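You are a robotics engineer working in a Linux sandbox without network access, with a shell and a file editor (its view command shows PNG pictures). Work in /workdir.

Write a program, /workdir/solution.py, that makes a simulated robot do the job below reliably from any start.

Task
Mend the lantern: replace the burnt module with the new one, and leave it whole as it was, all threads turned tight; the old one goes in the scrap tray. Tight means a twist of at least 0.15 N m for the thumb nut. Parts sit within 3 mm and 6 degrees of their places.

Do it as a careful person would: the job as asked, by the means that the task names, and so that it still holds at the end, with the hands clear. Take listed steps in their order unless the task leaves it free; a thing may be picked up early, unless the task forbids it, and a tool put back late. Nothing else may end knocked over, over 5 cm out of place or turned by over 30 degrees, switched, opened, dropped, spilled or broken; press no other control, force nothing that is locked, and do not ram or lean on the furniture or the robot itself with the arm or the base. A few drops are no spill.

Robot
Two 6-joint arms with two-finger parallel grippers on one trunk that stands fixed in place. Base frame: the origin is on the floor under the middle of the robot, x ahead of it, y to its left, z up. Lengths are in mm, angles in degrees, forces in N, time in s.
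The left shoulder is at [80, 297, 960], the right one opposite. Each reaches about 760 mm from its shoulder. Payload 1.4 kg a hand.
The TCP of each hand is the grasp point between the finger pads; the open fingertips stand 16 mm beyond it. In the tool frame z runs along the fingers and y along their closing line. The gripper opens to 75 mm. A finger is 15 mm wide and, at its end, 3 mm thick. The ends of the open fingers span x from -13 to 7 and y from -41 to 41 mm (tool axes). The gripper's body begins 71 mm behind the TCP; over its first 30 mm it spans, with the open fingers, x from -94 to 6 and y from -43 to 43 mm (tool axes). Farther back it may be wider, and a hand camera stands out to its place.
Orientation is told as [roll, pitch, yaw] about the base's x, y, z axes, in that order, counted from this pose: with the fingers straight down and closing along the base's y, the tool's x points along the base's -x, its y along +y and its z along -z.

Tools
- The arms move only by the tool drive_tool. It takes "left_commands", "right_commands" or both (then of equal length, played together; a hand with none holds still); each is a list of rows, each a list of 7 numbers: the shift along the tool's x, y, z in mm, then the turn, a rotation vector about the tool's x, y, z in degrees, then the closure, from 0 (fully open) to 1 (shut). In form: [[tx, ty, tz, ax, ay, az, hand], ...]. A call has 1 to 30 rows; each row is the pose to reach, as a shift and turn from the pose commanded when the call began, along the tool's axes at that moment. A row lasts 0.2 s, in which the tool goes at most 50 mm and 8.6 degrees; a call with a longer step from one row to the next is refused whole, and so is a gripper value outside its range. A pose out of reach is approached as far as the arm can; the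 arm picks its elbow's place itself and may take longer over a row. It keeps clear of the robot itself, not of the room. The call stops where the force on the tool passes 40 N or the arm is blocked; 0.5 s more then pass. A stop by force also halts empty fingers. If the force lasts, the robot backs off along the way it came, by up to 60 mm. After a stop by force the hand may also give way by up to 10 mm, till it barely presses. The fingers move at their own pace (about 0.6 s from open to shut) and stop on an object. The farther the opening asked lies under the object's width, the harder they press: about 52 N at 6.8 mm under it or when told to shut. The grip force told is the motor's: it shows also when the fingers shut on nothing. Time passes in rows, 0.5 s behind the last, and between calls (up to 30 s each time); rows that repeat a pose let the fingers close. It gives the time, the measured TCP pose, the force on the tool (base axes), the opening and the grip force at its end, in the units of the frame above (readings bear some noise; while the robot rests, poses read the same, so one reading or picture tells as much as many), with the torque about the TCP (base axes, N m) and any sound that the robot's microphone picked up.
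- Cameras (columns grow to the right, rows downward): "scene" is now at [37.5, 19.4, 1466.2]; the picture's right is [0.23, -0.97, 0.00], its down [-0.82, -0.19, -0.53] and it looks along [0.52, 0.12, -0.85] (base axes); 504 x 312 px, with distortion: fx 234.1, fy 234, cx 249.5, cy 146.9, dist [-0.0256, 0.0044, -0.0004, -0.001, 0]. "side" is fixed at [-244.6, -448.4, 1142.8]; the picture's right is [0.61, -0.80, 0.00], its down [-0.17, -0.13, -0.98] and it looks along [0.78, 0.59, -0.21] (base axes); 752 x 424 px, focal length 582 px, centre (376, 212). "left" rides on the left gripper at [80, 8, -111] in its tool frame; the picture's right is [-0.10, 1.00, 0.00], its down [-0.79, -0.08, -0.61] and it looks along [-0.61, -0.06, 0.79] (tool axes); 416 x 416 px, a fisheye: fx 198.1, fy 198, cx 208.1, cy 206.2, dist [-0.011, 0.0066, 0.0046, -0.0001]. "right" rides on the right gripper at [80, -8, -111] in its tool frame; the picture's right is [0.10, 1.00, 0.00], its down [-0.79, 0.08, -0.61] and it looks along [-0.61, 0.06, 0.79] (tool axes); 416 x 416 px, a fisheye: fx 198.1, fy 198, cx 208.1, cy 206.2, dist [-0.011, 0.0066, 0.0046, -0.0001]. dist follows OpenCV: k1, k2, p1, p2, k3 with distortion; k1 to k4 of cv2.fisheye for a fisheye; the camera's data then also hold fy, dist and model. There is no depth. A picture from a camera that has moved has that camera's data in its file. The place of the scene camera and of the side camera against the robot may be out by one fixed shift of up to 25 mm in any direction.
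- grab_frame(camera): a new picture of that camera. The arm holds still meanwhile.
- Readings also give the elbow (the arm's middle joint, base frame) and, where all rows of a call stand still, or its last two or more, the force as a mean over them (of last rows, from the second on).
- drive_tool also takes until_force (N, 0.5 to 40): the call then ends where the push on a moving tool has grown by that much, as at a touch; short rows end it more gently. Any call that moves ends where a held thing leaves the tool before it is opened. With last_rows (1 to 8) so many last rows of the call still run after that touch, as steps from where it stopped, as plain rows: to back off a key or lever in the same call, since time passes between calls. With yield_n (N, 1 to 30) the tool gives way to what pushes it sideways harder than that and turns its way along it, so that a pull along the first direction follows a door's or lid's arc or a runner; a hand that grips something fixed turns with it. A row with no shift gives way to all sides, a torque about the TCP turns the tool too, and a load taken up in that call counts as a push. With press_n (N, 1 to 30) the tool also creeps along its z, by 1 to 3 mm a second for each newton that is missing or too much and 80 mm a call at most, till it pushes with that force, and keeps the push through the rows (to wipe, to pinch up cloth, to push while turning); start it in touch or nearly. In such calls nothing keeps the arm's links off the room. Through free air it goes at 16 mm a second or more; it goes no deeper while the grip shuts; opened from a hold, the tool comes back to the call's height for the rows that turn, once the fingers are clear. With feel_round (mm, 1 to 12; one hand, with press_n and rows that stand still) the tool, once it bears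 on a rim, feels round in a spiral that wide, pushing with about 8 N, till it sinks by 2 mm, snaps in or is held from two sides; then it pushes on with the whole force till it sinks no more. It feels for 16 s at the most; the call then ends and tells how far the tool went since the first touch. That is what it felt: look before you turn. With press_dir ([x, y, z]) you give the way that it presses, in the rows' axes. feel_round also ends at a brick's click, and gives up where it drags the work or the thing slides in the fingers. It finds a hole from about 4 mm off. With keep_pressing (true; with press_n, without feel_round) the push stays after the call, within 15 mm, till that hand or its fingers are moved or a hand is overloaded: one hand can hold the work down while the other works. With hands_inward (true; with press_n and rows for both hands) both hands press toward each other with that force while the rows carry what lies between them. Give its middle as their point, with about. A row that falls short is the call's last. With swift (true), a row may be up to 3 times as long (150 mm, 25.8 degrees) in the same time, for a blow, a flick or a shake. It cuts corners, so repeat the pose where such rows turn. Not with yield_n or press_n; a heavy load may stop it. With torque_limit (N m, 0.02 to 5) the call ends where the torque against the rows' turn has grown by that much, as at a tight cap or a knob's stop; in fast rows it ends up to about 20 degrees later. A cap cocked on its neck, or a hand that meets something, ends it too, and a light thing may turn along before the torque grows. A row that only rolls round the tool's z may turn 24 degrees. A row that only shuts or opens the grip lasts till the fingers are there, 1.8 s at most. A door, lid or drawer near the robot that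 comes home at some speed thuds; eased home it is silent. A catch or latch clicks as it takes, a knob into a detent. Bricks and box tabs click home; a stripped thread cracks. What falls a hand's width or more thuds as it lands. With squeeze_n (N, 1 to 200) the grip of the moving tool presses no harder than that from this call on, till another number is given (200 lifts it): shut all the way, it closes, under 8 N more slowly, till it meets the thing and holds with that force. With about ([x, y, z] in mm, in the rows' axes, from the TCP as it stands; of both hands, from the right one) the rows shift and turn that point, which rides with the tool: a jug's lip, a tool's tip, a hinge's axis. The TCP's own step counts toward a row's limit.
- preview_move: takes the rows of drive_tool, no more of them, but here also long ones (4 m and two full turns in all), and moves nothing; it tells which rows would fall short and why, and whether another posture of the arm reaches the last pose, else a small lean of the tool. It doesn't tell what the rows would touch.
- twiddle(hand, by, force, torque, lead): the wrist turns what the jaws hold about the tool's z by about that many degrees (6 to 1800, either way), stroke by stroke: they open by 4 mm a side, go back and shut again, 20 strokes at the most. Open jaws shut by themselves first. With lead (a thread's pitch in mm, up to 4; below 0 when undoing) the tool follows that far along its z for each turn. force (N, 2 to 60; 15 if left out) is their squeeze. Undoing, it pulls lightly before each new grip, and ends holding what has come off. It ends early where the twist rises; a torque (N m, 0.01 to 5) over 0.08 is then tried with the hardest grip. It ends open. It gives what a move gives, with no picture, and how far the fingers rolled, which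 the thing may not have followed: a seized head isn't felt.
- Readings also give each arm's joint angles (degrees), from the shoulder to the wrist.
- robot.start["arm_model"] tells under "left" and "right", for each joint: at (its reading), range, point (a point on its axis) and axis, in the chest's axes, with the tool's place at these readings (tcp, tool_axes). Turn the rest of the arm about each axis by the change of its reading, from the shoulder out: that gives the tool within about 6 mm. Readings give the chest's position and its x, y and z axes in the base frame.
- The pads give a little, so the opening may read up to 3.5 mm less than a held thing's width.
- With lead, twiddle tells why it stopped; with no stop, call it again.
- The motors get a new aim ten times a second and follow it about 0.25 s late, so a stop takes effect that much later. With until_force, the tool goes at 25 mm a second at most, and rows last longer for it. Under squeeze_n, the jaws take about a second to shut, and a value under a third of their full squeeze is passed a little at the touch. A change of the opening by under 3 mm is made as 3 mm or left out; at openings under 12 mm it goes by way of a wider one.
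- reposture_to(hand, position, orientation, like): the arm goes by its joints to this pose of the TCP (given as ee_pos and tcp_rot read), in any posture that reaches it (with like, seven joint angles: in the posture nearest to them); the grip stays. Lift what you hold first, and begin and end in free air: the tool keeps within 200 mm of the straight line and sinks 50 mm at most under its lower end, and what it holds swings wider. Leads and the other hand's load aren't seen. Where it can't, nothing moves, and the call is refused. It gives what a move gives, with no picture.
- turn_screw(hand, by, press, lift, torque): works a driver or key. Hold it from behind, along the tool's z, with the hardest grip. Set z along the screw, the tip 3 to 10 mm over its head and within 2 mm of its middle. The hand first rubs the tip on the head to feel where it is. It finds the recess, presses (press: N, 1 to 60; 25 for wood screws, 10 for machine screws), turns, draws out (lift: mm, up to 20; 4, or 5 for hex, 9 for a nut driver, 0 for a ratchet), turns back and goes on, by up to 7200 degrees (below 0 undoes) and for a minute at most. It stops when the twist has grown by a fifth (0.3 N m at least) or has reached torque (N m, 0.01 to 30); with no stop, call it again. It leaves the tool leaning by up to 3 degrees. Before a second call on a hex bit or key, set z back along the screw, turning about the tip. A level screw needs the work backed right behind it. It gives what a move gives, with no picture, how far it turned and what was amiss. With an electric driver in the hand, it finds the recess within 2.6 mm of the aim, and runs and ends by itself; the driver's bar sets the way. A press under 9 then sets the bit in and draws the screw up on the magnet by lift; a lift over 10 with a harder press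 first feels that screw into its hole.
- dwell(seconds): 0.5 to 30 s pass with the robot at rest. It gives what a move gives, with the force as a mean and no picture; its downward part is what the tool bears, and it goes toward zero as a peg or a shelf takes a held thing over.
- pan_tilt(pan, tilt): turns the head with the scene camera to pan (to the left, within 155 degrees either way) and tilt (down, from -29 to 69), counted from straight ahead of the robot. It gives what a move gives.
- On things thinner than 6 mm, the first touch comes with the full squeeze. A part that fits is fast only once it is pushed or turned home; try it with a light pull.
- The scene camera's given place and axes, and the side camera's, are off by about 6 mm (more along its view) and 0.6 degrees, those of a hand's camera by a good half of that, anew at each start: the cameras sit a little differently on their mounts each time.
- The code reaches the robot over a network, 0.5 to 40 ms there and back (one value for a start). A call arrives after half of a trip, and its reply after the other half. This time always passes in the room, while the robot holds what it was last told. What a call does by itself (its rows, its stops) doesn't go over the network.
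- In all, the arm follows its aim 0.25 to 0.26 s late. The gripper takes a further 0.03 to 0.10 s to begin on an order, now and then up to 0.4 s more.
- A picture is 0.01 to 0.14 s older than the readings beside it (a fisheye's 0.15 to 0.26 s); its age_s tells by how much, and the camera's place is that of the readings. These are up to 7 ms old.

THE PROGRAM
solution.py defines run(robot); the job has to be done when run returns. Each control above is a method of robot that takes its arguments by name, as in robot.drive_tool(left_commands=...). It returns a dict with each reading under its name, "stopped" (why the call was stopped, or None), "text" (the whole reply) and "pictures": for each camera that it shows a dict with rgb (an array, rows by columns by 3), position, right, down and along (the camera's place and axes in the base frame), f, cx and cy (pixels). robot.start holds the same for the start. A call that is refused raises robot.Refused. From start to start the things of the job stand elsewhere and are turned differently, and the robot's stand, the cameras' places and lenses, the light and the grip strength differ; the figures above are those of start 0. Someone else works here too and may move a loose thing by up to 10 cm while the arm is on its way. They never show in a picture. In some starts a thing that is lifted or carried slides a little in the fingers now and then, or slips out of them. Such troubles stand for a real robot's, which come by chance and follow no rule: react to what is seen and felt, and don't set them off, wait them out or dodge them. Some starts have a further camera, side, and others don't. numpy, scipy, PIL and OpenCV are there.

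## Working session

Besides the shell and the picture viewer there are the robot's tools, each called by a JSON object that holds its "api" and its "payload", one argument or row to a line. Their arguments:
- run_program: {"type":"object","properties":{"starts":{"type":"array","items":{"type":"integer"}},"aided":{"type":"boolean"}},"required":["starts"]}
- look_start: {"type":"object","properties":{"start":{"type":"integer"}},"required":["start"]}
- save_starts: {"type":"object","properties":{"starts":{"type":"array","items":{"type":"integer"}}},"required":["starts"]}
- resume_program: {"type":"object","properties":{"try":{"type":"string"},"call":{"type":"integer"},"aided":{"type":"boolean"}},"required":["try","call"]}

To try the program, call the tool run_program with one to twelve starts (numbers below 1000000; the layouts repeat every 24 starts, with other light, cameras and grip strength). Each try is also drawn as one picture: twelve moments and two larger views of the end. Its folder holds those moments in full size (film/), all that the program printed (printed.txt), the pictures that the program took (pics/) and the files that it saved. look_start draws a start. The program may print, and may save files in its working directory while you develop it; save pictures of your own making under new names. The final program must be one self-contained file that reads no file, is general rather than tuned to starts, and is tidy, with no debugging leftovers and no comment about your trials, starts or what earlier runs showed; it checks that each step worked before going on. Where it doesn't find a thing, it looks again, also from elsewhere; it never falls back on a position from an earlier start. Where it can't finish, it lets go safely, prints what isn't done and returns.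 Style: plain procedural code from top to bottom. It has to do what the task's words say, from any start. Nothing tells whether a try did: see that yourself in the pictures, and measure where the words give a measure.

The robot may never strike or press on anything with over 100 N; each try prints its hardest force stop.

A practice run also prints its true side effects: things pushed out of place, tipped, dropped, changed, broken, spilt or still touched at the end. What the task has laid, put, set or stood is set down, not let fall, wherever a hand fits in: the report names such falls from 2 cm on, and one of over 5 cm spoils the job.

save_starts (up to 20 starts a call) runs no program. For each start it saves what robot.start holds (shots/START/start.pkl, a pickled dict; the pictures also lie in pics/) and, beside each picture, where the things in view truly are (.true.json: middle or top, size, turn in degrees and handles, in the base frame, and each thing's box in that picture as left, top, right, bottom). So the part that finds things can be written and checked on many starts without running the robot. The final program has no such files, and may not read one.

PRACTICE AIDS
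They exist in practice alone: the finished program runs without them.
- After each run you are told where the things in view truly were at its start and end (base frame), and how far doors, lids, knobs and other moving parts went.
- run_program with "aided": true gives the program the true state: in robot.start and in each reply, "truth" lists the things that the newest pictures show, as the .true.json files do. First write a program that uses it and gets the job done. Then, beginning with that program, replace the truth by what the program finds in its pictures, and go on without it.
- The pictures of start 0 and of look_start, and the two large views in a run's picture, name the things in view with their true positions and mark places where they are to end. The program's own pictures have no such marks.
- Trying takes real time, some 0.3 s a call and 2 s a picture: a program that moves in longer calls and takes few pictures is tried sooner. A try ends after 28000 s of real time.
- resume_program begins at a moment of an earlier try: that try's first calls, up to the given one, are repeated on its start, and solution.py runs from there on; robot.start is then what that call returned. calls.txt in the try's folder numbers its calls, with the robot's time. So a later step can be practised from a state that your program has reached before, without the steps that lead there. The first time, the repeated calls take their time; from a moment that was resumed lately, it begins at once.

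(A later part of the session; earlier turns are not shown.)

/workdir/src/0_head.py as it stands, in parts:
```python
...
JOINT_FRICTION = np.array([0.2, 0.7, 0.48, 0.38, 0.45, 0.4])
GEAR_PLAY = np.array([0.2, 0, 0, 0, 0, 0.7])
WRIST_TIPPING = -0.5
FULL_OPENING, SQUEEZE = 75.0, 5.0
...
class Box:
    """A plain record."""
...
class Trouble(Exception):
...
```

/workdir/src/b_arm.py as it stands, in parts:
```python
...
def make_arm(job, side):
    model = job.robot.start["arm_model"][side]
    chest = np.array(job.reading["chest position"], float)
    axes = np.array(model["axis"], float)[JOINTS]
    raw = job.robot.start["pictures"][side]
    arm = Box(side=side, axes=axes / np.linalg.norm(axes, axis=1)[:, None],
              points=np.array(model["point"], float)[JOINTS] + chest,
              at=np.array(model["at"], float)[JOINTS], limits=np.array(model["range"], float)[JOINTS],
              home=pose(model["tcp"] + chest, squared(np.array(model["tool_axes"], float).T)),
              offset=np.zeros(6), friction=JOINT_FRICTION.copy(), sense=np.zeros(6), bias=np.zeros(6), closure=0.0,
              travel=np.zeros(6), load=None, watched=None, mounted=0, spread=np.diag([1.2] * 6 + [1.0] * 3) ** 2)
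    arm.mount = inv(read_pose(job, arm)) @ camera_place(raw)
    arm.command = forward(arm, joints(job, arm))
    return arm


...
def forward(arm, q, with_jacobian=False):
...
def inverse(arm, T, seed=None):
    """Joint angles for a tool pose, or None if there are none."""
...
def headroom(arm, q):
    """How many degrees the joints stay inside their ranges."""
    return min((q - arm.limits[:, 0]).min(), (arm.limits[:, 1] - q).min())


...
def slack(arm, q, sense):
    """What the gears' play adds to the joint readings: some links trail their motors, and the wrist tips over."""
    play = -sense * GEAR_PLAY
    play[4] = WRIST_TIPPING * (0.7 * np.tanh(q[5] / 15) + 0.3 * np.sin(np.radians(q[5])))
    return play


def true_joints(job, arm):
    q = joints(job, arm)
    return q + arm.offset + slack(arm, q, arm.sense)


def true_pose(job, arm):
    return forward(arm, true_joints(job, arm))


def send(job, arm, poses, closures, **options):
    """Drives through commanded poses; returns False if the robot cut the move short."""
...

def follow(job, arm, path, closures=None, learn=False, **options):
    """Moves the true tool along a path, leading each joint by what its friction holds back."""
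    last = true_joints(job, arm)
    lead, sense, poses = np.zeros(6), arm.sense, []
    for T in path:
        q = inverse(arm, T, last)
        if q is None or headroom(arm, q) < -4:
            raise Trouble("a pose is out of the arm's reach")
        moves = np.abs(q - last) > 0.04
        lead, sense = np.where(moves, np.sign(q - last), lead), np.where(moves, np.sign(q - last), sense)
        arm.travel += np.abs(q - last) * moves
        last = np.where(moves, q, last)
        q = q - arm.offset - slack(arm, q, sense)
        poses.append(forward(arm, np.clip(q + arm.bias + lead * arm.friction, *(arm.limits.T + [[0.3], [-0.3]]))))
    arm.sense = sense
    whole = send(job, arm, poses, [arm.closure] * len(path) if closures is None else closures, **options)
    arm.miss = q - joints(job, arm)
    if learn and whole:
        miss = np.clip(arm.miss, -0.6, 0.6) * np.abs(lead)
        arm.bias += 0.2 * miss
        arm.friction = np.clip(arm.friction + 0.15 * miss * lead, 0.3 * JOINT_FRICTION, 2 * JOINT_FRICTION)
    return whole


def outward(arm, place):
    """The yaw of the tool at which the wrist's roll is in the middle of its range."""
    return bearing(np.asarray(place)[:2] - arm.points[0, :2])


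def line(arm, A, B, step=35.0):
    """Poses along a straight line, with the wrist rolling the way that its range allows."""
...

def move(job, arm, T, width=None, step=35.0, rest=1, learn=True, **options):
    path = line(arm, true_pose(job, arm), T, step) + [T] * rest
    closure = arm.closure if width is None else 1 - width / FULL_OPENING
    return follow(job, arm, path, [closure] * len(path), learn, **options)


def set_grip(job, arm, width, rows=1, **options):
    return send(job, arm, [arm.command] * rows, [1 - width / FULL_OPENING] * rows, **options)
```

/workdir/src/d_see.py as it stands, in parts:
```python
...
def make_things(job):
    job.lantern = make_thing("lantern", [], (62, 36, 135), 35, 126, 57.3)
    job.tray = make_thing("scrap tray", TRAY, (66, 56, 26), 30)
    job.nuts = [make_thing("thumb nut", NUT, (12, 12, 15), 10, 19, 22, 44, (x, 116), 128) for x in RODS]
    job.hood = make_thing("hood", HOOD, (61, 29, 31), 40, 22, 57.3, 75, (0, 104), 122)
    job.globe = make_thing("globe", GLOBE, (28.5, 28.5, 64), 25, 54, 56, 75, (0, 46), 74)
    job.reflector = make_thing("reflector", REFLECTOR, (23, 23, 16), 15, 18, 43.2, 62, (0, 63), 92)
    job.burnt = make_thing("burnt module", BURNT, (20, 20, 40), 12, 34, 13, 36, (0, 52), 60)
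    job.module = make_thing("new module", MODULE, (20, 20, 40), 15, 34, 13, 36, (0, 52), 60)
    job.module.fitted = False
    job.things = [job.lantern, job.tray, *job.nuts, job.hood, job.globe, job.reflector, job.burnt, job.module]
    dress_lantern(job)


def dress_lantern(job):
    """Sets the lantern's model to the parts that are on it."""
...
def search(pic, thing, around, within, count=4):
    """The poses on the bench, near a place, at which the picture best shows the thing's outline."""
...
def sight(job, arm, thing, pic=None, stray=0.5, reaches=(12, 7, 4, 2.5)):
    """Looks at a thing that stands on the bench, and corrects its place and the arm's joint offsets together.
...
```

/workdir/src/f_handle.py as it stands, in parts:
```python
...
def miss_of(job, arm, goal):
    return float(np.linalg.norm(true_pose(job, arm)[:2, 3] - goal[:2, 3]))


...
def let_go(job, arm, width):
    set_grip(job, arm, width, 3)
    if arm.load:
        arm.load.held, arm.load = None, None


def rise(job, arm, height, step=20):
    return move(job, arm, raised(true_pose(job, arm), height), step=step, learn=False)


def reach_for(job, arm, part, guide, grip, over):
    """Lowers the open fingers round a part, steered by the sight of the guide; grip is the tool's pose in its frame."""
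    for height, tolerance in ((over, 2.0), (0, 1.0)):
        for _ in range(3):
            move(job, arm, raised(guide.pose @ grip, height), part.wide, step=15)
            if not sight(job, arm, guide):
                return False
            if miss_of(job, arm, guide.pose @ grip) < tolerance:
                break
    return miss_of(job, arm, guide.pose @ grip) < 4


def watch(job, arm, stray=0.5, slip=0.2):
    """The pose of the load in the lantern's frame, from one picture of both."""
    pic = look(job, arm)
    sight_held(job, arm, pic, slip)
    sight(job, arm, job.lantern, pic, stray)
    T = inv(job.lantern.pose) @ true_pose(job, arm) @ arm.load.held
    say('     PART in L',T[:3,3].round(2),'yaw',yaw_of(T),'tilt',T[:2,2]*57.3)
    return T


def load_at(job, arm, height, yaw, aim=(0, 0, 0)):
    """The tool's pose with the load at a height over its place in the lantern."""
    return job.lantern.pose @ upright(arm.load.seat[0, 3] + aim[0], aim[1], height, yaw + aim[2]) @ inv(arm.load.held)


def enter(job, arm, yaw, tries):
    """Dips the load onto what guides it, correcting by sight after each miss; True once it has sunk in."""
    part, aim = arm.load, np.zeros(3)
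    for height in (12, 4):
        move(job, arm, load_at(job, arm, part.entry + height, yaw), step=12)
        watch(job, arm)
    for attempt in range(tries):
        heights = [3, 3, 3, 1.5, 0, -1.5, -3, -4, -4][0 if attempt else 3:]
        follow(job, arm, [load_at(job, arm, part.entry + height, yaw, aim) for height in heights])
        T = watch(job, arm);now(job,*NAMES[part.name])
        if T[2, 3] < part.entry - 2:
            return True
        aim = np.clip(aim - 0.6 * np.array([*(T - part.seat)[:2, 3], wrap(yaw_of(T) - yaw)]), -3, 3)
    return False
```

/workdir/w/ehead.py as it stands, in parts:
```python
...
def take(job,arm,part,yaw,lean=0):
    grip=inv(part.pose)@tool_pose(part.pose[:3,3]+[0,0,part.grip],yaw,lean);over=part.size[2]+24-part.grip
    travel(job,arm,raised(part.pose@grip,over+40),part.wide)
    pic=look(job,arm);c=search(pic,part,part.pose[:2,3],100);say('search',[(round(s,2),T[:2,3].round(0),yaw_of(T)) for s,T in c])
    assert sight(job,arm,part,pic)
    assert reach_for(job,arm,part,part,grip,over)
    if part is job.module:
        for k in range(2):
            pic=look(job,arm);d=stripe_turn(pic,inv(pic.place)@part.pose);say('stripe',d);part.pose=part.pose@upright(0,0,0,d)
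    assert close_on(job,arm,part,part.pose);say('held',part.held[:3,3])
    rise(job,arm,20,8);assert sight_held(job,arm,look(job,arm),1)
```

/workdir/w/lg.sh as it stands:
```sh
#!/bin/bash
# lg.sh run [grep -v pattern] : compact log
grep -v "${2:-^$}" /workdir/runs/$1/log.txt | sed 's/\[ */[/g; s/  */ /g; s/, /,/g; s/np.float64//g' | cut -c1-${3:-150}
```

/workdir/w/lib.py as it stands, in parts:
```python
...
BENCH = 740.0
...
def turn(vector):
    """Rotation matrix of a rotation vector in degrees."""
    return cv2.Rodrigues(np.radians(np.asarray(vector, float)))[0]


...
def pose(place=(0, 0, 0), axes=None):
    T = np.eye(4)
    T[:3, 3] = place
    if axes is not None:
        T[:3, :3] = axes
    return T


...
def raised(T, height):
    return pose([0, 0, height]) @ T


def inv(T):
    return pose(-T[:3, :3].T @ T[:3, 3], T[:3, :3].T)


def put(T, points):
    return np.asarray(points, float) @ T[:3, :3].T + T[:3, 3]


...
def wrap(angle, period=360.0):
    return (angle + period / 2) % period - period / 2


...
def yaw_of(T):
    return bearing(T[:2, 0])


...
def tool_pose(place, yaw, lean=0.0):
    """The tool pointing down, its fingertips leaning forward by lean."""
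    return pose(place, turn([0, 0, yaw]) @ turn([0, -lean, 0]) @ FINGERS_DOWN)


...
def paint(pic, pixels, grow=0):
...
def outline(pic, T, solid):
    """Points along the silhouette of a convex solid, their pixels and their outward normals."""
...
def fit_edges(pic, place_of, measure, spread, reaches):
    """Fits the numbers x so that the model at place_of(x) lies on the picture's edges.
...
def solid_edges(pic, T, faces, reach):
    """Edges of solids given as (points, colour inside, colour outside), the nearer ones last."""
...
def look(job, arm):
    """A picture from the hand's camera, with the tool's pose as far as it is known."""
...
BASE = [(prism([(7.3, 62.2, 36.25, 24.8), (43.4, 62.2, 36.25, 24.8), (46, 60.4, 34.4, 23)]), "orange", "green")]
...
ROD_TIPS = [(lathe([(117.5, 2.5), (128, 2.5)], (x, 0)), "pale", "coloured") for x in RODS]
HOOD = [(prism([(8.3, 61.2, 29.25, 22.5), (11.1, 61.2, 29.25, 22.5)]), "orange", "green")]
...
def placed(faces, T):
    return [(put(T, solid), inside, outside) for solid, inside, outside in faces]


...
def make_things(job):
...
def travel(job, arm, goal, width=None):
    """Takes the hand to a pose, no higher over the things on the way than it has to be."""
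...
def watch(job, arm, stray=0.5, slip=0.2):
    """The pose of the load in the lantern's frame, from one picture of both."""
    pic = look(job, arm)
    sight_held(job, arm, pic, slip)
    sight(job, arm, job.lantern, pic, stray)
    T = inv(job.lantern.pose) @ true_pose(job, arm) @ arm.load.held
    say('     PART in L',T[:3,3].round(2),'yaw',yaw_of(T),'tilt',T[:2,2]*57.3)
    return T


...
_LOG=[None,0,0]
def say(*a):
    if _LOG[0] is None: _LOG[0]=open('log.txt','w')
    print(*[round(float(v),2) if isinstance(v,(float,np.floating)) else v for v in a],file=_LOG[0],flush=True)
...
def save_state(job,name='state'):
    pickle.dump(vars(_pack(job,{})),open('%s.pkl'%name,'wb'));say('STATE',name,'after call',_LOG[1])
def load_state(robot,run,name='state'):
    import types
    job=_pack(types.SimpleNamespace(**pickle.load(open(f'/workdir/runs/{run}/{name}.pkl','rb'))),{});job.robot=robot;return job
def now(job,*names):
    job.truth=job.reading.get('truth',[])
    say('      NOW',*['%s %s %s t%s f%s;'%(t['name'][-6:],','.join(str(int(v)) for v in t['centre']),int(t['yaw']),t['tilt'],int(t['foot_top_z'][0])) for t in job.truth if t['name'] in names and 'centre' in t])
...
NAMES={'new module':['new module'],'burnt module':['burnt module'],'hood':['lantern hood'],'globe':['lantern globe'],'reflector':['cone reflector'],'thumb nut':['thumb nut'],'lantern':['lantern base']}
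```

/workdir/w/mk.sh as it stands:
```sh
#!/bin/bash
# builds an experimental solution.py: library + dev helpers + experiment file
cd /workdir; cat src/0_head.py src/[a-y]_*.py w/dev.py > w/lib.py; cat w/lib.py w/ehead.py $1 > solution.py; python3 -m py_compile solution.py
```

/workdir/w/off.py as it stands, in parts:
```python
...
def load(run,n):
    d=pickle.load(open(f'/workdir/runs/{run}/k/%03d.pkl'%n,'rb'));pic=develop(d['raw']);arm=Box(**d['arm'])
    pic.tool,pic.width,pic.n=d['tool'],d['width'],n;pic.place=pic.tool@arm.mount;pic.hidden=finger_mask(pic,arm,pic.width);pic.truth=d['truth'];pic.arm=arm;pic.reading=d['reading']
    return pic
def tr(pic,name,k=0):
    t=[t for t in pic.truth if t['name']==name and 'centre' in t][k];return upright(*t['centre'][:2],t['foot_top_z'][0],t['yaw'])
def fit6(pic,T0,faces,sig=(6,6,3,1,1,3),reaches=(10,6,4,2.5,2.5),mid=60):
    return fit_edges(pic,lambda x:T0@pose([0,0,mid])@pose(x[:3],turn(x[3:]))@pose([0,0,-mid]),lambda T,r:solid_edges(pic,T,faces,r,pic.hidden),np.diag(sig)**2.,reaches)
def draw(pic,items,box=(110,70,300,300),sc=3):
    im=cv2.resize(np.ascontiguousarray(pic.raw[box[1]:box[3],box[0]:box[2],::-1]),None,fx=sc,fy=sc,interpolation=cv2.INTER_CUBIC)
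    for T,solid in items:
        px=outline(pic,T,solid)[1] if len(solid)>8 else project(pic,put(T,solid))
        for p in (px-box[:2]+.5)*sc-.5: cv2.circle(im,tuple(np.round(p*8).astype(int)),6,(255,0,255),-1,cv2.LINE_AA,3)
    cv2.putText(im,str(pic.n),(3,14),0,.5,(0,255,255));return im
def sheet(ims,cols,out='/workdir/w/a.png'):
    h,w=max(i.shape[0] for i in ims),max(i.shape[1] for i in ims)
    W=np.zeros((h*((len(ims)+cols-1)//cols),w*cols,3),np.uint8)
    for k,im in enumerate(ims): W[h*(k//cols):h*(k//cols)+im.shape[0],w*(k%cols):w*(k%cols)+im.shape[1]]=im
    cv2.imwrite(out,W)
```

```bash
cd /workdir; python3 - <<'E'
s=open('src/b_arm.py').read()
a=s.index('def follow(');b=s.index('def outward(')
s=s[:a]+'''def solve(arm, path, seed):
    """Joint angles along a path of tool poses."""
    angles = []
    for T in path:
        seed = inverse(arm, T, seed)
        if seed is None or headroom(arm, seed - arm.offset) < -3:
            raise Trouble("a pose is out of the arm's reach")
        angles.append(seed)
    return angles


def steer(job, arm, angles, closures=None, **options):
    """Takes the true joints through these angles, leading each by what its friction holds back."""
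    last = true_joints(job, arm)
    lead, sense, poses = np.zeros(6), arm.sense, []
    for q in angles:
        moves = np.abs(q - last) > 0.04
        lead, sense = np.where(moves, np.sign(q - last), lead), np.where(moves, np.sign(q - last), sense)
        arm.travel += np.abs(q - last) * moves
        last = np.where(moves, q, last)
        q = q - arm.offset - slack(arm, q, sense) + arm.bias + lead * JOINT_FRICTION
        poses.append(forward(arm, np.clip(q, *(arm.limits.T + [[0.3], [-0.3]]))))
    arm.sense = sense
    return send(job, arm, poses, [arm.closure] * len(angles) if closures is None else closures, **options)


def follow(job, arm, path, width=None, **options):
    closures = None if width is None else [1 - width / FULL_OPENING] * len(path)
    return steer(job, arm, solve(arm, path, true_joints(job, arm)), closures, **options)


'''+s[b:]
a=s.index('def move(');b=s.index('def set_grip(')
s=s[:a]+'''def move(job, arm, T, width=None, step=35.0):
    return follow(job, arm, line(arm, true_pose(job, arm), T, step) + [T], width)


def lower(job, arm, T, press=0.0):
    """Comes down to a pose with every joint arriving from the same side each time, so that the tool lands alike.

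    press is how far it then goes on, or tries to.
    """
    down = line(arm, true_pose(job, arm), raised(T, 9), 20)
    beyond = [raised(T, -depth) for depth in np.linspace(0, press, int(np.ceil(press / 2.5)) + 1)]
    angles = solve(arm, down + beyond, true_joints(job, arm))
    down, beyond = angles[:len(down)], angles[len(down):]
    levers = forward(arm, beyond[0], True)[1][:3]
    wind = WIND_UP * [1, 1, 1, 1, -np.sign(levers[:, 0] @ levers[:, 4]), 1]
    above = down[-1] - beyond[0]
    wind = np.sign(wind) * np.maximum(np.abs(wind), np.sign(wind) * above)
    angles = [q + wind - above for q in down] + [beyond[0] + wind * share for share in (1, 0.75, 0.5, 0.25)] + beyond
    whole = steer(job, arm, [q + arm.trim for q in angles + angles[-1:]])
    if whole and not press:
        arm.trim += 0.5 * np.clip(beyond[0] - true_joints(job, arm), -0.5, 0.5)
    return whole


'''+s[b:]
s=s.replace("friction=JOINT_FRICTION.copy(), sense=np.zeros(6), bias=np.zeros(6),","sense=np.zeros(6), trim=np.zeros(6),")
s=s.replace(" + arm.bias + lead"," + lead")
s=s.replace('''    """What the gears' play adds to the joint readings: some links trail their motors, and the wrist tips over."""''','''    """What the gears' play adds to the joint readings: some links trail their motors, and the wrist tips over."""''')
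open('src/b_arm.py','w').write(s)
s=open('src/0_head.py').read()
s=s.replace("GEAR_PLAY = np.array([0.2, 0, 0, 0, 0, 0.7])","GEAR_PLAY = np.array([0.17, 0, 0, 0, 0.1, 0.25])\nWIND_UP = np.array([1.0, -1.5, -1.2, 1.5, 2.0, 2.0])")
open('src/0_head.py','w').write(s)
s=open('src/e_plan.py').read()
s=s.replace("""    closure = arm.closure if width is None else 1 - width / FULL_OPENING
    if not follow(job, arm, rows, [closure] * len(rows), learn=True):""","""    if not follow(job, arm, rows, width):""")
open('src/e_plan.py','w').write(s)
E
w/mk.sh w/e15.py; cat > w/chk.py <<'E'
import sys;sys.path.insert(0,'/workdir/w')
from off import *
job=Box();make_things(job)
# run, picture, part, lantern faces : part is seated in these pictures
HB=BASE+placed(HOOD,pose([0,0,104]))
CASES=[('012_start0',102,job.hood,BASE),('012_start0',104,job.hood,BASE),('012_start0',106,job.hood,BASE),('012_start0',100,job.hood,BASE),
('013_start0',130,job.globe,BASE+ROD_TIPS),('013_start0',132,job.globe,BASE+ROD_TIPS),('022_start0',283,job.globe,BASE+ROD_TIPS),('022_start0',286,job.globe,BASE+ROD_TIPS),
('014_start0',147,job.reflector,BASE+ROD_TIPS),('014_start0',149,job.reflector,BASE+ROD_TIPS),('014_start0',151,job.reflector,BASE+ROD_TIPS),('022_start0',261,job.reflector,BASE+ROD_TIPS),
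('021_start0',235,job.module,BASE+ROD_TIPS),('021_start0',245,job.module,BASE+ROD_TIPS),('022_start0',237,job.module,BASE+ROD_TIPS),('022_start0',240,job.module,BASE+ROD_TIPS),
('011_start0',11,job.nuts[0],HB),('011_start0',6,job.nuts[0],HB),('011_start0',9,job.nuts[0],HB),('011_start0',58,job.nuts[1],HB),('011_start0',53,job.nuts[1],HB)]
ims=[]
for run,n,part,faces in CASES:
    pic=load(run,n);L=tr(pic,'lantern base');L=pose([-5,-1.5,0])@L
    def fit(T0,faces,sig,reaches,mid): return fit_edges(pic,lambda x:T0@pose([0,0,mid])@pose(x[:3],turn(x[3:]))@pose([0,0,-mid]),lambda T,r:solid_edges(pic,T,faces,r),np.diag(sig)**2.,reaches)
    h0=pic.hidden.copy()
    T0=inv(pic.place)@L
    if part is not job.globe:
        pic.hidden=np.maximum(h0,paint(pic,outline(pic,T0@part.seat,part.faces[0][0])[1],3))
    f=fit(T0,faces,(5,5,2,.7,.7,3),(10,6,4,2.5,2.5),40);pic.hidden=h0
    g=fit(f.T@part.seat,part.faces,(2,2,3,.1,.1,1),(5,4,2.5,2.5),10);P=inv(f.T)@g.T
    g2=fit(f.T@part.seat,part.faces,(2,2,.01,.1,.1,1),(5,4,2.5,2.5),10);P2=inv(f.T)@g2.T
    print(run,n,part.name,'L',int(f.support),round(f.rms,2),'P',int(g.support),round(g.rms,2),(P-part.seat)[:3,3],round(yaw_of(P),1),'z fixed',(P2-part.seat)[:2,3],round(g2.rms,2),'cam',inv(f.T)[:3,3].round(0))
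    ims.append(draw(pic,[(f.T,s[0]) for s in faces]+[(g.T,s[0]) for s in part.faces],box=(130,80,290,270),sc=2))
sheet(ims[1:3]+ims[5:7]+ims[10:14],4)
E
sed -i 's/lambda T,r:solid_edges(pic,T,faces,r,pic.hidden)/lambda T,r:solid_edges(pic,T,faces,r)/' w/off.py; python3 w/chk.py
```

```text
012_start0 102 hood L 33 0.2 P 93 0.19 [-0.92  1.59  0.46] 1.8 z fixed [-0.62  1.59] 0.21 cam [-85.   9. 275.]
012_start0 104 hood L 40 0.15 P 118 0.2 [-0.39  0.24 -0.45] -0.3 z fixed [-0.67  0.26] 0.23 cam [-84.   8. 237.]
012_start0 106 hood L 41 0.12 P 80 0.26 [-0.04  0.09 -0.62] 0.1 z fixed [-0.48  0.14] 0.34 cam [-83.   7. 236.]
012_start0 100 hood L 39 0.36 P 78 0.11 [-0.39  0.57 -1.42] 0.1 z fixed [-0.42 -0.22] 0.35 cam [-10. -83. 278.]
013_start0 130 globe L 112 0.19 P 48 0.23 [-1.6   0.29  0.44] -0.0 z fixed [-1.26  0.26] 0.27 cam [-84.  12. 211.]
013_start0 132 globe L 107 0.2 P 32 0.19 [-2.19  0.65  0.78] 0.0 z fixed [-1.63  0.66] 0.3 cam [-85.  12. 210.]
022_start0 283 globe L 114 0.17 P 41 0.35 [-0.02 -0.03  0.4 ] 0.0 z fixed [ 0.29 -0.03] 0.35 cam [-82.   9. 214.]
022_start0 286 globe L 111 0.29 P 35 0.3 [-2.04 -0.12  2.15] 0.0 z fixed [-0.54 -0.1 ] 0.31 cam [-81.  10. 272.]
014_start0 147 reflector L 121 0.18 P 45 0.24 [-1.3   0.65  0.23] 0.0 z fixed [-1.21  0.63] 0.24 cam [-83.  12. 260.]
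014_start0 149 reflector L 122 0.16 P 32 0.39 [-0.43  0.57  0.02] 0.0 z fixed [-0.41  0.57] 0.39 cam [-83.   5. 186.]
014_start0 151 reflector L 114 0.17 P 24 0.36 [-0.47 -1.44  0.53] -0.0 z fixed [-0.17 -1.49] 0.36 cam [-83.   5. 185.]
022_start0 261 reflector L 113 0.19 P 30 0.42 [-0.32  0.55  1.21] -0.0 z fixed [0.42 0.47] 0.43 cam [-85.  11. 191.]
021_start0 235 new module L 129 0.2 P 44 0.22 [-0.37 -0.37  0.77] -0.1 z fixed [ 0.36 -0.43] 0.27 cam [-117.   10.  159.]
021_start0 245 new module L 126 0.18 P 43 0.25 [-0.41 -0.22  0.37] -0.1 z fixed [-0.08 -0.24] 0.25 cam [-118.    6.  158.]
022_start0 237 new module L 128 0.19 P 43 0.23 [0.22 0.01 0.35] -0.0 z fixed [0.54 0.  ] 0.22 cam [-118.    3.  158.]
022_start0 240 new module L 130 0.21 P 48 0.29 [ 0.62  0.24 -1.31] -0.0 z fixed [-0.12  0.24] 0.3 cam [-118.    4.  237.]
011_start0 11 thumb nut L 115 0.21 P 36 0.29 [-0.33  0.14  0.38] 0.0 z fixed [-0.31 -0.11] 0.28 cam [-50.  84. 246.]
011_start0 6 thumb nut L 109 0.26 P 33 0.16 [ 0.07  0.48 -0.23] -0.0 z fixed [0.14 0.37] 0.16 cam [ -0. -69. 272.]
011_start0 9 thumb nut L 112 0.18 P 36 0.17 [0.04 0.17 0.23] -0.0 z fixed [0.03 0.04] 0.19 cam [-43.  81. 266.]
011_start0 58 thumb nut L 90 0.24 P 36 0.28 [0.36 0.33 0.43] 0.0 z fixed [0.31 0.04] 0.27 cam [ 53.  82. 247.]
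011_start0 53 thumb nut L 111 0.25 P 37 0.18 [0.12 0.61 0.27] -0.0 z fixed [0.04 0.75] 0.18 cam [ 88. -71. 273.]
```

View /workdir/w/a.png

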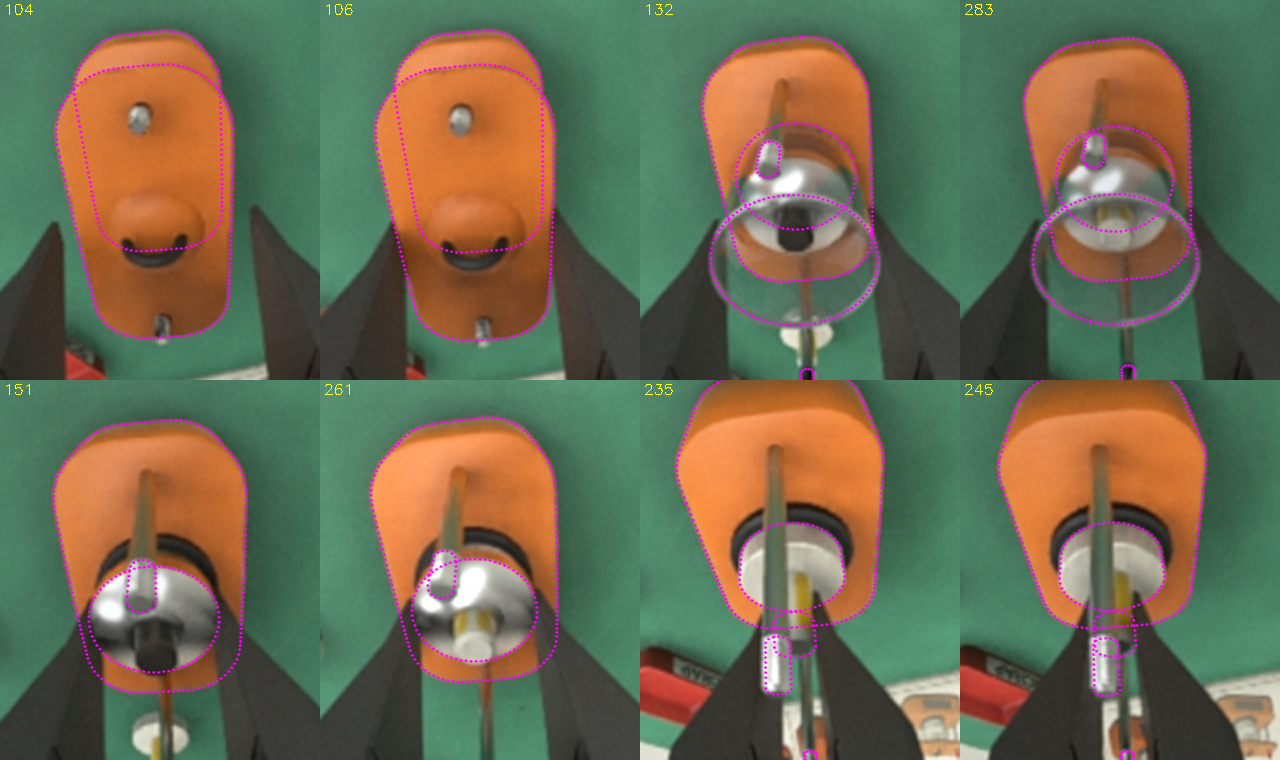

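```bash
cd /workdir; python3 - <<'E'
s=open('src/f_handle.py').read()
a=s.index('def rise(');b=s.index('def watch(')
s=s[:a]+'''def rise(job, arm, height, step=20):
    return move(job, arm, raised(true_pose(job, arm), height), step=step)


def reach_for(job, arm, guide, grip, over):
    """Lowers the open fingers round a part, steered by the sight of the guide; grip is the tool's pose in its frame."""
    for height, tolerance in ((over, 3.0), (0, 1.5)):
        for _ in range(3):
            lower(job, arm, raised(guide.pose @ grip, height))
            if not sight(job, arm, guide):
                return False
            if miss_of(job, arm, guide.pose @ grip) < tolerance:
                break
    return miss_of(job, arm, guide.pose @ grip) < 4


'''+s[b:]
a=s.index('def enter(')
s=s[:a]+'''def wiggle(job, arm, T, radius, twist):
    """Circles round a pose, turning to and fro."""
    phases = np.radians(np.arange(1, 17) * 45.0)
    sizes = np.minimum(np.arange(1, 17) / 6, 1)
    path = [pose(T[:3, 3] + size * radius * np.array([np.cos(phase), np.sin(phase), 0]),
                 turn([0, 0, size * twist * np.sin(2 * phase)]) @ T[:3, :3]) for phase, size in zip(phases, sizes)]
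    follow(job, arm, path + [T, T])


def fit_in(job, arm, yaw, dips, offset=(0,0,0)):
    """Lowers the load into its place, correcting by sight after each miss; True once it is down."""
    part, aim = arm.load, np.zeros(3)
    home = part.seat[2, 3]
    lower(job, arm, load_at(job, arm, part.entry + 6, yaw))
    watch(job, arm)
    for attempt in range(dips):
        jitter = np.zeros(3) if attempt < 2 else min(0.3 * attempt, 1.5) * np.array([np.cos(2.4 * attempt), np.sin(2.4 * attempt), 0])
        jitter = jitter + offset
        lower(job, arm, load_at(job, arm, part.entry + 1, yaw, aim + jitter), 5)
        T = watch(job, arm);now(job,*NAMES[part.name])
        if T[2, 3] < part.entry - 2.5:
            move(job, arm, load_at(job, arm, home - 2, yaw, aim + jitter), step=4)
            T = watch(job, arm);now(job,*NAMES[part.name])
            if T[2, 3] > home + 2:
                say('WIGGLE')
                wiggle(job, arm, load_at(job, arm, T[2, 3] - 6, yaw), 3, 2)
                T = watch(job, arm);now(job,*NAMES[part.name],'lantern base')
            if T[2, 3] < home + 2:
                return True
        aim = np.clip(aim + 0.7 * (jitter - [*(T - part.seat)[:2, 3], wrap(yaw_of(T) - yaw)]), -3, 3)
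    return False


'''
open('src/f_handle.py','w').write(s)
s=open('src/d_see.py').read()
s=s.replace("(0, 104), 122)","(0, 104), 121.5)")
open('src/d_see.py','w').write(s)
s=open('w/ehead.py').read()
s=s.replace("reach_for(job,arm,part,part,grip,over)","reach_for(job,arm,part,grip,over)").replace("rise(job,arm,20,8)","rise(job,arm,20,8)")
s=s.replace("""    pic=look(job,arm);c=search(pic,part,part.pose[:2,3],100);say('search',[(round(s,2),T[:2,3].round(0),yaw_of(T)) for s,T in c])
    assert sight(job,arm,part,pic)""","    assert sight(job,arm,part)")
open('w/ehead.py','w').write(s)
E
cat > w/e16.py <<'E'
def run(robot):
    job=load_state(robot,'022_start0','lobe');_LOG[1]=286;arm=job.arm;L=job.lantern;arm.trim=np.zeros(6);part=job.hood;part.entry=121.5
    take(job,arm,part,0)
    travel(job,arm,load_at(job,arm,140,0));watch(job,arm,3,.5)
    for off in [(0,0,0),(0,0,0),(-.8,0,0),(.8,0,0),(0,.8,0),(0,-.8,0),(0,0,0)]:
        say('TRY',off);say('RESULT',fit_in(job,arm,0,5,off))
    let_go(job,arm,part.wide);part.fitted=True;dress_lantern(job);now(job,*NAMES[part.name])
    rise(job,arm,40);sight(job,arm,job.lantern);now(job,*NAMES[part.name])
    save_state(job,'hood')
    part=job.nuts[1];take(job,arm,part,0)
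    yaw=yaw_of(part.pose);part.seat[2,3]=122
    travel(job,arm,load_at(job,arm,140,yaw));watch(job,arm,3,.5)
    for off in [(0,0,0),(0,0,0),(-.8,0,0),(.8,0,0),(0,.8,0),(0,-.8,0),(0,0,0)]:
        say('TRY',off);say('RESULT',fit_in(job,arm,yaw,4,off))
    save_state(job,'nut')
E
w/mk.sh w/e16.py
```

```text
(no output)
```

{"api": "resume_program", "payload": {
  "try": "runs/022_start0",
  "call": 286,
  "aided": true
}}

```text
start 0: the program ran to its end; ended at 517 s after 125 calls; force stops 0; side effects: ln nut1 is still touched; picture: runs/025_start0/film.png
truly, at the start (base frame, mm): lantern base middle [429.0, 232.0, 804.0], turned -31.0 degrees; new module middle [556.0, 151.0, 760.0], turned 125.0 degrees; cone reflector middle [429.0, 232.0, 811.0], turned -31.0 degrees; lantern globe middle [429.0, 232.0, 818.0], turned -31.0 degrees; lantern hood middle [429.0, 232.0, 860.0], turned -31.0 degrees; thumb nut middle [389.0, 256.0, 863.0], turned -31.0 degrees; thumb nut middle [469.0, 207.0, 863.0], turned -31.0 degrees; burnt module middle [429.0, 232.0, 812.0], turned -31.0 degrees; scrap tray top [544.0, 12.0, 744.0], turned -176.0 degrees; scrap tray middle [544.0, 12.0, 753.0], turned -176.0 degrees
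truly, at the end (base frame, mm): lantern base middle [455.0, 209.0, 804.0], turned -31.0 degrees; new module middle [454.0, 209.0, 812.0], turned 150.0 degrees; cone reflector middle [454.0, 209.0, 811.0], turned -11.0 degrees; lantern globe middle [455.0, 209.0, 818.0], turned -29.0 degrees; lantern hood middle [455.0, 209.0, 860.0], turned -31.0 degrees; thumb nut middle [352.0, 351.0, 747.0], turned 97.0 degrees; thumb nut middle [495.0, 185.0, 871.0], turned 82.0 degrees; burnt module middle [352.0, 480.0, 760.0], turned 32.0 degrees; scrap tray top [544.0, 12.0, 744.0], turned -176.0 degrees; scrap tray middle [544.0, 12.0, 753.0], turned -176.0 degrees; leaflet middle [779.0, 130.0, 873.0], turned -105.0 degrees; torch bezel middle [615.0, 590.0, 750.0], turned -90.0 degrees; wide reflector middle [525.0, 610.0, 751.0], turned -90.0 degrees
```

```bash
cd /workdir; w/lg.sh 025_start0 "SEE\|HELD\|^  \. " 135 | sed 's/tilt .*//; s/mb nut 352,351,747 97 t0 f740;//' | tr '\n' '|' | sed 's/| NOW//g; s/PART in L//g' | tr '|' '\n'
```

```text
held [-1.08 0. 20.76]
  [1.09 -2.42 137.7 ] yaw -0.08 
TRY (0,0,0)
  [-0.62 0.3 126.23] yaw 0.05 
  [-0.37 0.33 117.5 ] yaw -0.06  n hood 430,232,873 -30 t1 f857;
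  [-0.03 0.04 103.39] yaw -0.15  n hood 430,232,860 -30 t1 f844;
RESULT True
TRY (0,0,0)
  [0.45 -0.18 126.96] yaw 0.18 
  [-0.69 -0. 116.79] yaw 0.05  n hood 429,232,873 -30 t0 f857;
  [0.06 -0.11 103.43] yaw -0.07  n hood 430,232,860 -30 t0 f844;
RESULT True
TRY (-0.8,0,0)
  [-0.08 0.82 127.8 ] yaw -0.04 
  [-0.58 -0.09 117.2 ] yaw -0.06  n hood 430,232,873 -29 t1 f857;
  [-0.64 -0.06 109.58] yaw -0.14  n hood 430,232,866 -29 t1 f850;
WIGGLE
  [0.76 -0.61 104.3 ] yaw -0.09  n base 430,232,804 -29 t0 f740; n hood 431,231,860 -29 t0 f844;
RESULT True
TRY (0.8,0,0)
  [-0.47 -0.01 126.01] yaw -0.01 
  [1. 0.85 118.39] yaw 0.19  n hood 431,232,874 -29 t1 f858;
  [1.1 -0.47 108.56] yaw -0.35  n hood 430,231,864 -30 t2 f846;
WIGGLE
  [-0.49 -0.39 104.74] yaw 0.34  n base 430,232,804 -29 t0 f740; n hood 429,232,860 -29 t2 f843;
RESULT True
TRY (0,0.8,0)
  [0.6 1.43 127.89] yaw -0.03 
  [0.05 0.29 118.84] yaw -0.39  n hood 430,233,874 -30 t1 f857;
  [-0.23 -0.43 104.55] yaw 0.23  n hood 430,232,860 -29 t1 f843;
RESULT True
TRY (0,-0.8,0)
  [0.1 0.04 128.12] yaw -0.38 
  [1.01 0.23 118.39] yaw -0.26  n hood 431,232,873 -29 t0 f857;
  [-0.35 -0.73 104.56] yaw 0.33  n hood 429,232,860 -28 t0 f844;
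RESULT True
TRY (0,0,0)
  [0.32 0.68 128.3 ] yaw -0.23 
  [0.13 0.2 117.2 ] yaw 0.37  n hood 430,233,873 -29 t0 f856;
  [-0.43 0.19 110.16] yaw -0.01  n hood 430,233,866 -29 t0 f850;
WIGGLE
  [0.31 -1.22 104.6 ] yaw -0.09  n base 430,232,804 -29 t0 f740; n hood 430,231,860 -29 t0 f844;
RESULT True n hood 430,231,860 -29 t0 f844; n hood 430,231,860 -29 t0 f844;
STATE hood after call 348
held [-0.45 0. 19.44]
  [46.89 0.33 141.48] yaw -0.81 
TRY (0,0,0)
  [47.23 0.88 135.28] yaw -0.09 
  [47.15 0.7 124.93] yaw -0.37   mb nut 471,209,872 83 t0 f865;
  [47.08 0.74 122.02] yaw 0.18   mb nut 472,209,869 83 t0 f862;
RESULT True
TRY (0,0,0)
  [36.37 3.71 133.15] yaw 1.66 
  [46.96 -0.1 124.62] yaw -0.11   mb nut 478,198,872 80 t6 f863;
  [47.11 0.51 122.59] yaw -0.27   mb nut 478,198,870 80 t6 f861;
RESULT True
TRY (-0.8,0,0)
  [46.58 0.88 133.58] yaw -0.11 
  [46.1 0.34 123.66] yaw 0.04   mb nut 478,199,871 80 t6 f862;
  [46.07 0.47 122.85] yaw -0.25   mb nut 478,199,870 80 t6 f861;
RESULT True
TRY (0.8,0,0)
  [46.93 0.71 134.79] yaw -0.24 
  [48.01 -0.93 128.9 ] yaw -0.27   mb nut 479,196,876 80 t5 f867;
  [48.67 1.43 129.02] yaw -0.29   mb nut 481,198,876 80 t5 f867;
  [48.37 -0.94 128.89] yaw -0.21   mb nut 479,196,876 80 t5 f867;
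  [48.15 0.9 128.82] yaw -0.17   mb nut 480,198,876 80 t5 f867;
RESULT False
TRY (0,0.8,0)
  [47.49 0.23 133.59] yaw -0.17 
  [46.31 0.78 126.33] yaw -0.22   mb nut 478,199,873 80 t5 f865;
  [48.66 1.55 129.17] yaw -0.21   mb nut 481,198,876 80 t5 f867;
  [46.27 0.05 125.18] yaw -0.3   mb nut 478,198,872 80 t5 f863;
  [46.27 0.62 122.05] yaw -0.25   mb nut 478,198,869 80 t0 f862;
RESULT True
TRY (0,-0.8,0)
  [39.88 1.64 132.29] yaw -0.98 
  [47.06 -0.15 124.11] yaw -0.38   mb nut 484,193,872 80 t5 f863;
  [47.43 0.6 121.7 ] yaw -0.05   mb nut 485,193,869 80 t0 f862;
RESULT True
TRY (0,0,0)
  [35.16 1.17 131.93] yaw -1.24 
  [46.67 0.42 127.12] yaw -0.91   mb nut 494,186,875 80 t7 f866;
  [47.02 -0.11 125.21] yaw 0.21   mb nut 494,186,872 82 t7 f863;
  [46.95 -0.04 123.06] yaw 0.92   mb nut 495,185,871 82 t7 f861;
RESULT True
STATE nut after call 411
```

```bash
cd /workdir; cat > w/e17.py <<'E'
def stroke(job,arm,N,z0,z1,a,b,width,wait,step=20,**k):
    n=int(abs(b-a)/step)+1
    path=[tool_pose([*N[:2],BENCH+z0],a)]*wait+[tool_pose([*N[:2],BENCH+z0+(z1-z0)*i/n],a+(b-a)*i/n) for i in range(1,n+1)]
    return follow(job,arm,path+path[-1:],width,swift=step>8,**k)
def run(robot):
    job=load_state(robot,'025_start0','hood');_LOG[1]=348;arm=job.arm;L=job.lantern
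    part=job.nuts[1];take(job,arm,part,0)
    N=put(L.pose,[47,0,0]);mid=outward(arm,N);a,b=mid+106,mid-106
    yaw=yaw_of(part.pose)+a-yaw_of(L.pose);part.seat[2,3]=122
    travel(job,arm,load_at(job,arm,140,yaw));watch(job,arm,3,.5)
    assert fit_in(job,arm,yaw,6);part.seat[2,3]=116
    save_state(job,'nuton')
    z=141.
    for k in range(14):
        N=put(L.pose,[47,0,0])
        ok=stroke(job,arm,N,z-2,z-2.6,a,b,18,3 if k else 0,torque_limit=.12);z=max(z-.6,135);now(job,'thumb nut','lantern base')
        if not ok: break
        stroke(job,arm,N,z,z,b,a,44,2)
        if k%3==0: assert sight(job,arm,L,stray=2)
    save_state(job,'snug')
E
w/mk.sh w/e17.py
```

```text
(no output)
```

{"api": "resume_program", "payload": {
  "try": "runs/025_start0",
  "call": 348,
  "aided": true
}}

```text
start 0: the program ran to its end; ended at 563 s after 46 calls; force stops 0; side effects: ln nut1 is still touched; picture: runs/026_start0/film.png
truly, at the start (base frame, mm): lantern base middle [429.0, 232.0, 804.0], turned -31.0 degrees; new module middle [556.0, 151.0, 760.0], turned 125.0 degrees; cone reflector middle [429.0, 232.0, 811.0], turned -31.0 degrees; lantern globe middle [429.0, 232.0, 818.0], turned -31.0 degrees; lantern hood middle [429.0, 232.0, 860.0], turned -31.0 degrees; thumb nut middle [389.0, 256.0, 863.0], turned -31.0 degrees; thumb nut middle [469.0, 207.0, 863.0], turned -31.0 degrees; burnt module middle [429.0, 232.0, 812.0], turned -31.0 degrees; scrap tray top [544.0, 12.0, 744.0], turned -176.0 degrees; scrap tray middle [544.0, 12.0, 753.0], turned -176.0 degrees
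truly, at the end (base frame, mm): lantern base middle [432.0, 218.0, 804.0], turned -44.0 degrees; new module middle [432.0, 218.0, 812.0], turned 136.0 degrees; cone reflector middle [432.0, 218.0, 811.0], turned -22.0 degrees; lantern globe middle [432.0, 219.0, 818.0], turned -43.0 degrees; lantern hood middle [432.0, 218.0, 862.0], turned -44.0 degrees; thumb nut middle [352.0, 351.0, 747.0], turned 97.0 degrees; thumb nut middle [466.0, 185.0, 862.0], turned 146.0 degrees; burnt module middle [352.0, 480.0, 760.0], turned 32.0 degrees; scrap tray top [544.0, 12.0, 744.0], turned -176.0 degrees; scrap tray middle [544.0, 12.0, 753.0], turned -176.0 degrees; leaflet middle [779.0, 130.0, 873.0], turned -105.0 degrees; wide reflector middle [525.0, 610.0, 751.0], turned -90.0 degrees; torch bezel middle [615.0, 590.0, 750.0], turned -90.0 degrees; round lens middle [435.0, 620.0, 745.0], turned -90.0 degrees
```

```bash
cd /workdir; w/lg.sh 026_start0 "HELD" 335 | sed 's/tilt .*//; s/mb nut 352,351,747 97 t0 f740;//; s/dq \[[^]]*\]//' | tail -n +12
```

```text
 PART in L [45.65 2.44 140.26] yaw 123.02 
 . 360 t 466.7 7 l [465.8 204.5 894.9] 93.6 F [-1.1,0.0,1.1] [0.05,0.04,0.03] o 21.6 30.2 
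 SEE 361 lantern rms 0.3 sup 107 / 277  dW [0.41 -0.34 0.27] -> [425.3 228.2] -29.1
 PART in L [46.32 -0.33 135.03] yaw 122.76 
 . 362 t 469.1 9 l [467. 205.2 884.9] 94.0 F [0.3,-0.6,1.8] [0.0,0.04,0.09] o 21.6 30.8 
 SEE 363 lantern rms 0.31 sup 103 / 285  dW [0.57 -0. 0.13] -> [425.8 227.9] -29.0
 PART in L [46.71 0.38 124.83] yaw 122.96 
 NOW  mb nut 471,209,873 -154 t0 f865;
 . 364 t 470.3 3 l [467.1 205.6 881.2] 94.5 F [1.9,0.7,2.2] [-0.07,0.21,-0.06] o 21.6 30.8 
 SEE 365 lantern rms 0.36 sup 101 / 287  dW [-0.05 0.39 -0.51] -> [425.9 228.3] -29.5
 PART in L [46.97 0.84 121.49] yaw 123.95 
 NOW  mb nut 471,209,869 -153 t0 f862;
STATE nuton after call 365
 . 366 t 474.1 12 l [467. 207.8 880.6] -118.2 F [4.3,0.2,2.5] [-0.19,0.18,0.08] o 21.6 30.7 
 NOW n base 430,231,804 -30 t0 f740;  mb nut 471,207,869 -6 t0 f861;
 . 367 t 477.4 14 l [466.2 206.4 878.3] 93.4 F [4.5,-0.9,0.7] [0.02,0.06,-0.06] o 43.5 0.0 
 SEE 368 lantern rms 0.32 sup 107 / 292  dW [0.44 -0.44 -0.78] -> [426.1 227.7] -30.3
 . 369 t 481.8 15 l [465.6 205.2 876.2] -118.3 F [3.6,-1.3,0.9] [0.03,0.14,0.06] o 22.6 29.9 
 NOW n base 430,230,804 -31 t0 f740;  mb nut 471,206,868 140 t0 f861;
 . 370 t 485.1 14 l [466.6 204.3 877.8] 93.5 F [4.4,-0.8,-0.3] [0.01,0.04,-0.04] o 44.5 0.0 
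 . 371 t 490.3 15 l [466. 204.9 876.1] -118.4 F [3.5,-0.4,1.2] [-0.1,0.07,0.02] o 22.9 30.1 
 NOW n base 430,230,804 -31 t0 f740;  mb nut 471,205,868 -72 t0 f860;
 . 372 t 493.6 14 l [466.6 205.1 877. ] 93.3 F [3.4,-1.0,-0.6] [-0.05,0.05,-0.06] o 43.8 0.1 
 . 373 t 497.9 15 l [465. 202.3 875.3] -118.4 F [3.5,-0.7,0.8] [-0.08,0.01,0.02] o 21.4 26.7 
 NOW n base 430,228,804 -32 t0 f740;  mb nut 470,203,867 82 t0 f860;
 . 374 t 501.3 14 l [466.6 205.5 876.4] 93.4 F [3.9,-1.1,-0.3] [-0.06,0.02,-0.03] o 44.5 0.1 
 SEE 375 lantern rms 0.31 sup 120 / 294  dW [1.24 -0.94 -1.83] -> [426.7 226.2] -32.1
 . 376 t 505.3 15 l [464. 199.4 874.5] -118.5 F [0.6,1.4,1.2] [-0.14,-0.15,0.05] o 21.6 27.8 
 NOW n base 430,228,804 -33 t0 f740;  mb nut 470,202,866 -136 t0 f859;
 . 377 t 508.6 14 l [466.1 201.4 876.3] 93.5 F [1.2,0.2,-0.5] [0.0,0.04,0.0] o 43.5 0.1 
 . 378 t 512.9 15 l [465.8 203.1 874.6] -118.3 F [0.6,-0.1,-0.3] [-0.15,-0.06,0.09] o 22.9 31.6 
 NOW n base 430,227,804 -33 t0 f740;  mb nut 469,202,866 12 t0 f858;
 . 379 t 516.3 14 l [466.1 201.3 875.7] 93.2 F [6.4,-0.1,0.4] [-0.02,0.06,-0.04] o 43.8 0.0 
 . 380 t 519.8 15 l [466.1 201.6 873.5] -118.5 F [3.2,-1.1,-0.5] [-0.05,0.07,0.04] o 22.6 30.0 
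 NOW n base 431,227,804 -34 t0 f740;  mb nut 470,201,865 162 t0 f858;
 . 381 t 523.1 14 l [465.5 201.6 874.6] 93.2 F [4.6,-0.5,1.0] [0.02,0.04,-0.01] o 44.5 0.1 
 SEE 382 lantern rms 0.27 sup 118 / 292  dW [0.01 -0.75 -1.72] -> [426.3 225.6] -33.8
 . 383 t 527.5 15 l [464.5 198.8 872.6] -118.2 F [4.3,0.1,1.9] [-0.16,0.01,0.08] o 21.3 24.8 
 NOW n base 431,225,804 -35 t0 f740;  mb nut 470,198,865 -51 t0 f857;
 . 384 t 530.9 14 l [466.5 199.3 874.7] 93.3 F [3.6,-0.4,0.5] [0.01,0.03,-0.02] o 44.3 0.1 
 . 385 t 535.2 15 l [464.2 198.5 872.6] -118.5 F [2.6,-0.1,0.7] [0.01,-0.02,0.04] o 22.6 30.0 
 NOW n base 431,225,804 -36 t0 f740;  mb nut 469,197,864 95 t0 f857;
 . 386 t 538.5 14 l [465.1 199.5 873.4] 93.4 F [6.3,0.0,0.0] [-0.04,0.03,-0.06] o 43.5 0.1 
 . 387 t 542.5 15 l [463.8 197.7 871.7] -118.5 F [5.6,-2.7,-0.1] [0.05,0.21,0.08] o 22.9 30.8 
 NOW n base 431,225,804 -36 t0 f740;  mb nut 469,197,864 -117 t0 f856;
 . 388 t 545.8 14 l [465.4 199.8 873.1] 93.5 F [5.1,-1.0,-0.9] [-0.03,0.04,0.0] o 43.8 0.1 
 SEE 389 lantern rms 0.27 sup 121 / 293  dW [-0.41 -1.66 -2.71] -> [425. 224.5] -36.5
 . 390 t 549.4 15 l [460.6 191.5 871.5] -118.6 F [6.6,-1.5,1.6] [0.02,0.5,0.07] o 21.4 28.6 
 NOW n base 432,221,805 -41 t1 f740;  mb nut 467,190,863 36 t1 f856;
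 . 391 t 552.7 14 l [463.1 197.8 873.1] 93.5 F [4.3,0.2,-0.1] [0.01,0.05,-0.01] o 44.5 0.0 
 . 392 t 557.5 15 l [459.4 189.2 871. ] -119.1 F [2.0,-2.2,0.5] [-0.04,0.01,0.06] o 21.6 24.7 
 NOW n base 432,220,804 -42 t0 f740;  mb nut 467,189,862 180 t0 f855;
 . 393 t 560.8 14 l [463.2 198.3 873.4] 93.5 F [2.4,-0.3,0.1] [-0.04,0.0,-0.03] o 43.5 0.0 
 . 394 t 563.3 15 l [470.2 196.8 873.5] 50.9 F [-0.4,-0.8,0.0] [-0.01,0.01,0.03] o 17.8 1.4 ['stopped in row 6 (left hand): the held thing left the tool; the commanded pose is now the measured one']
 NOW n base 432,218,804 -44 t0 f740;  mb nut 466,185,862 146 t0 f855;
STATE snug after call 394
```

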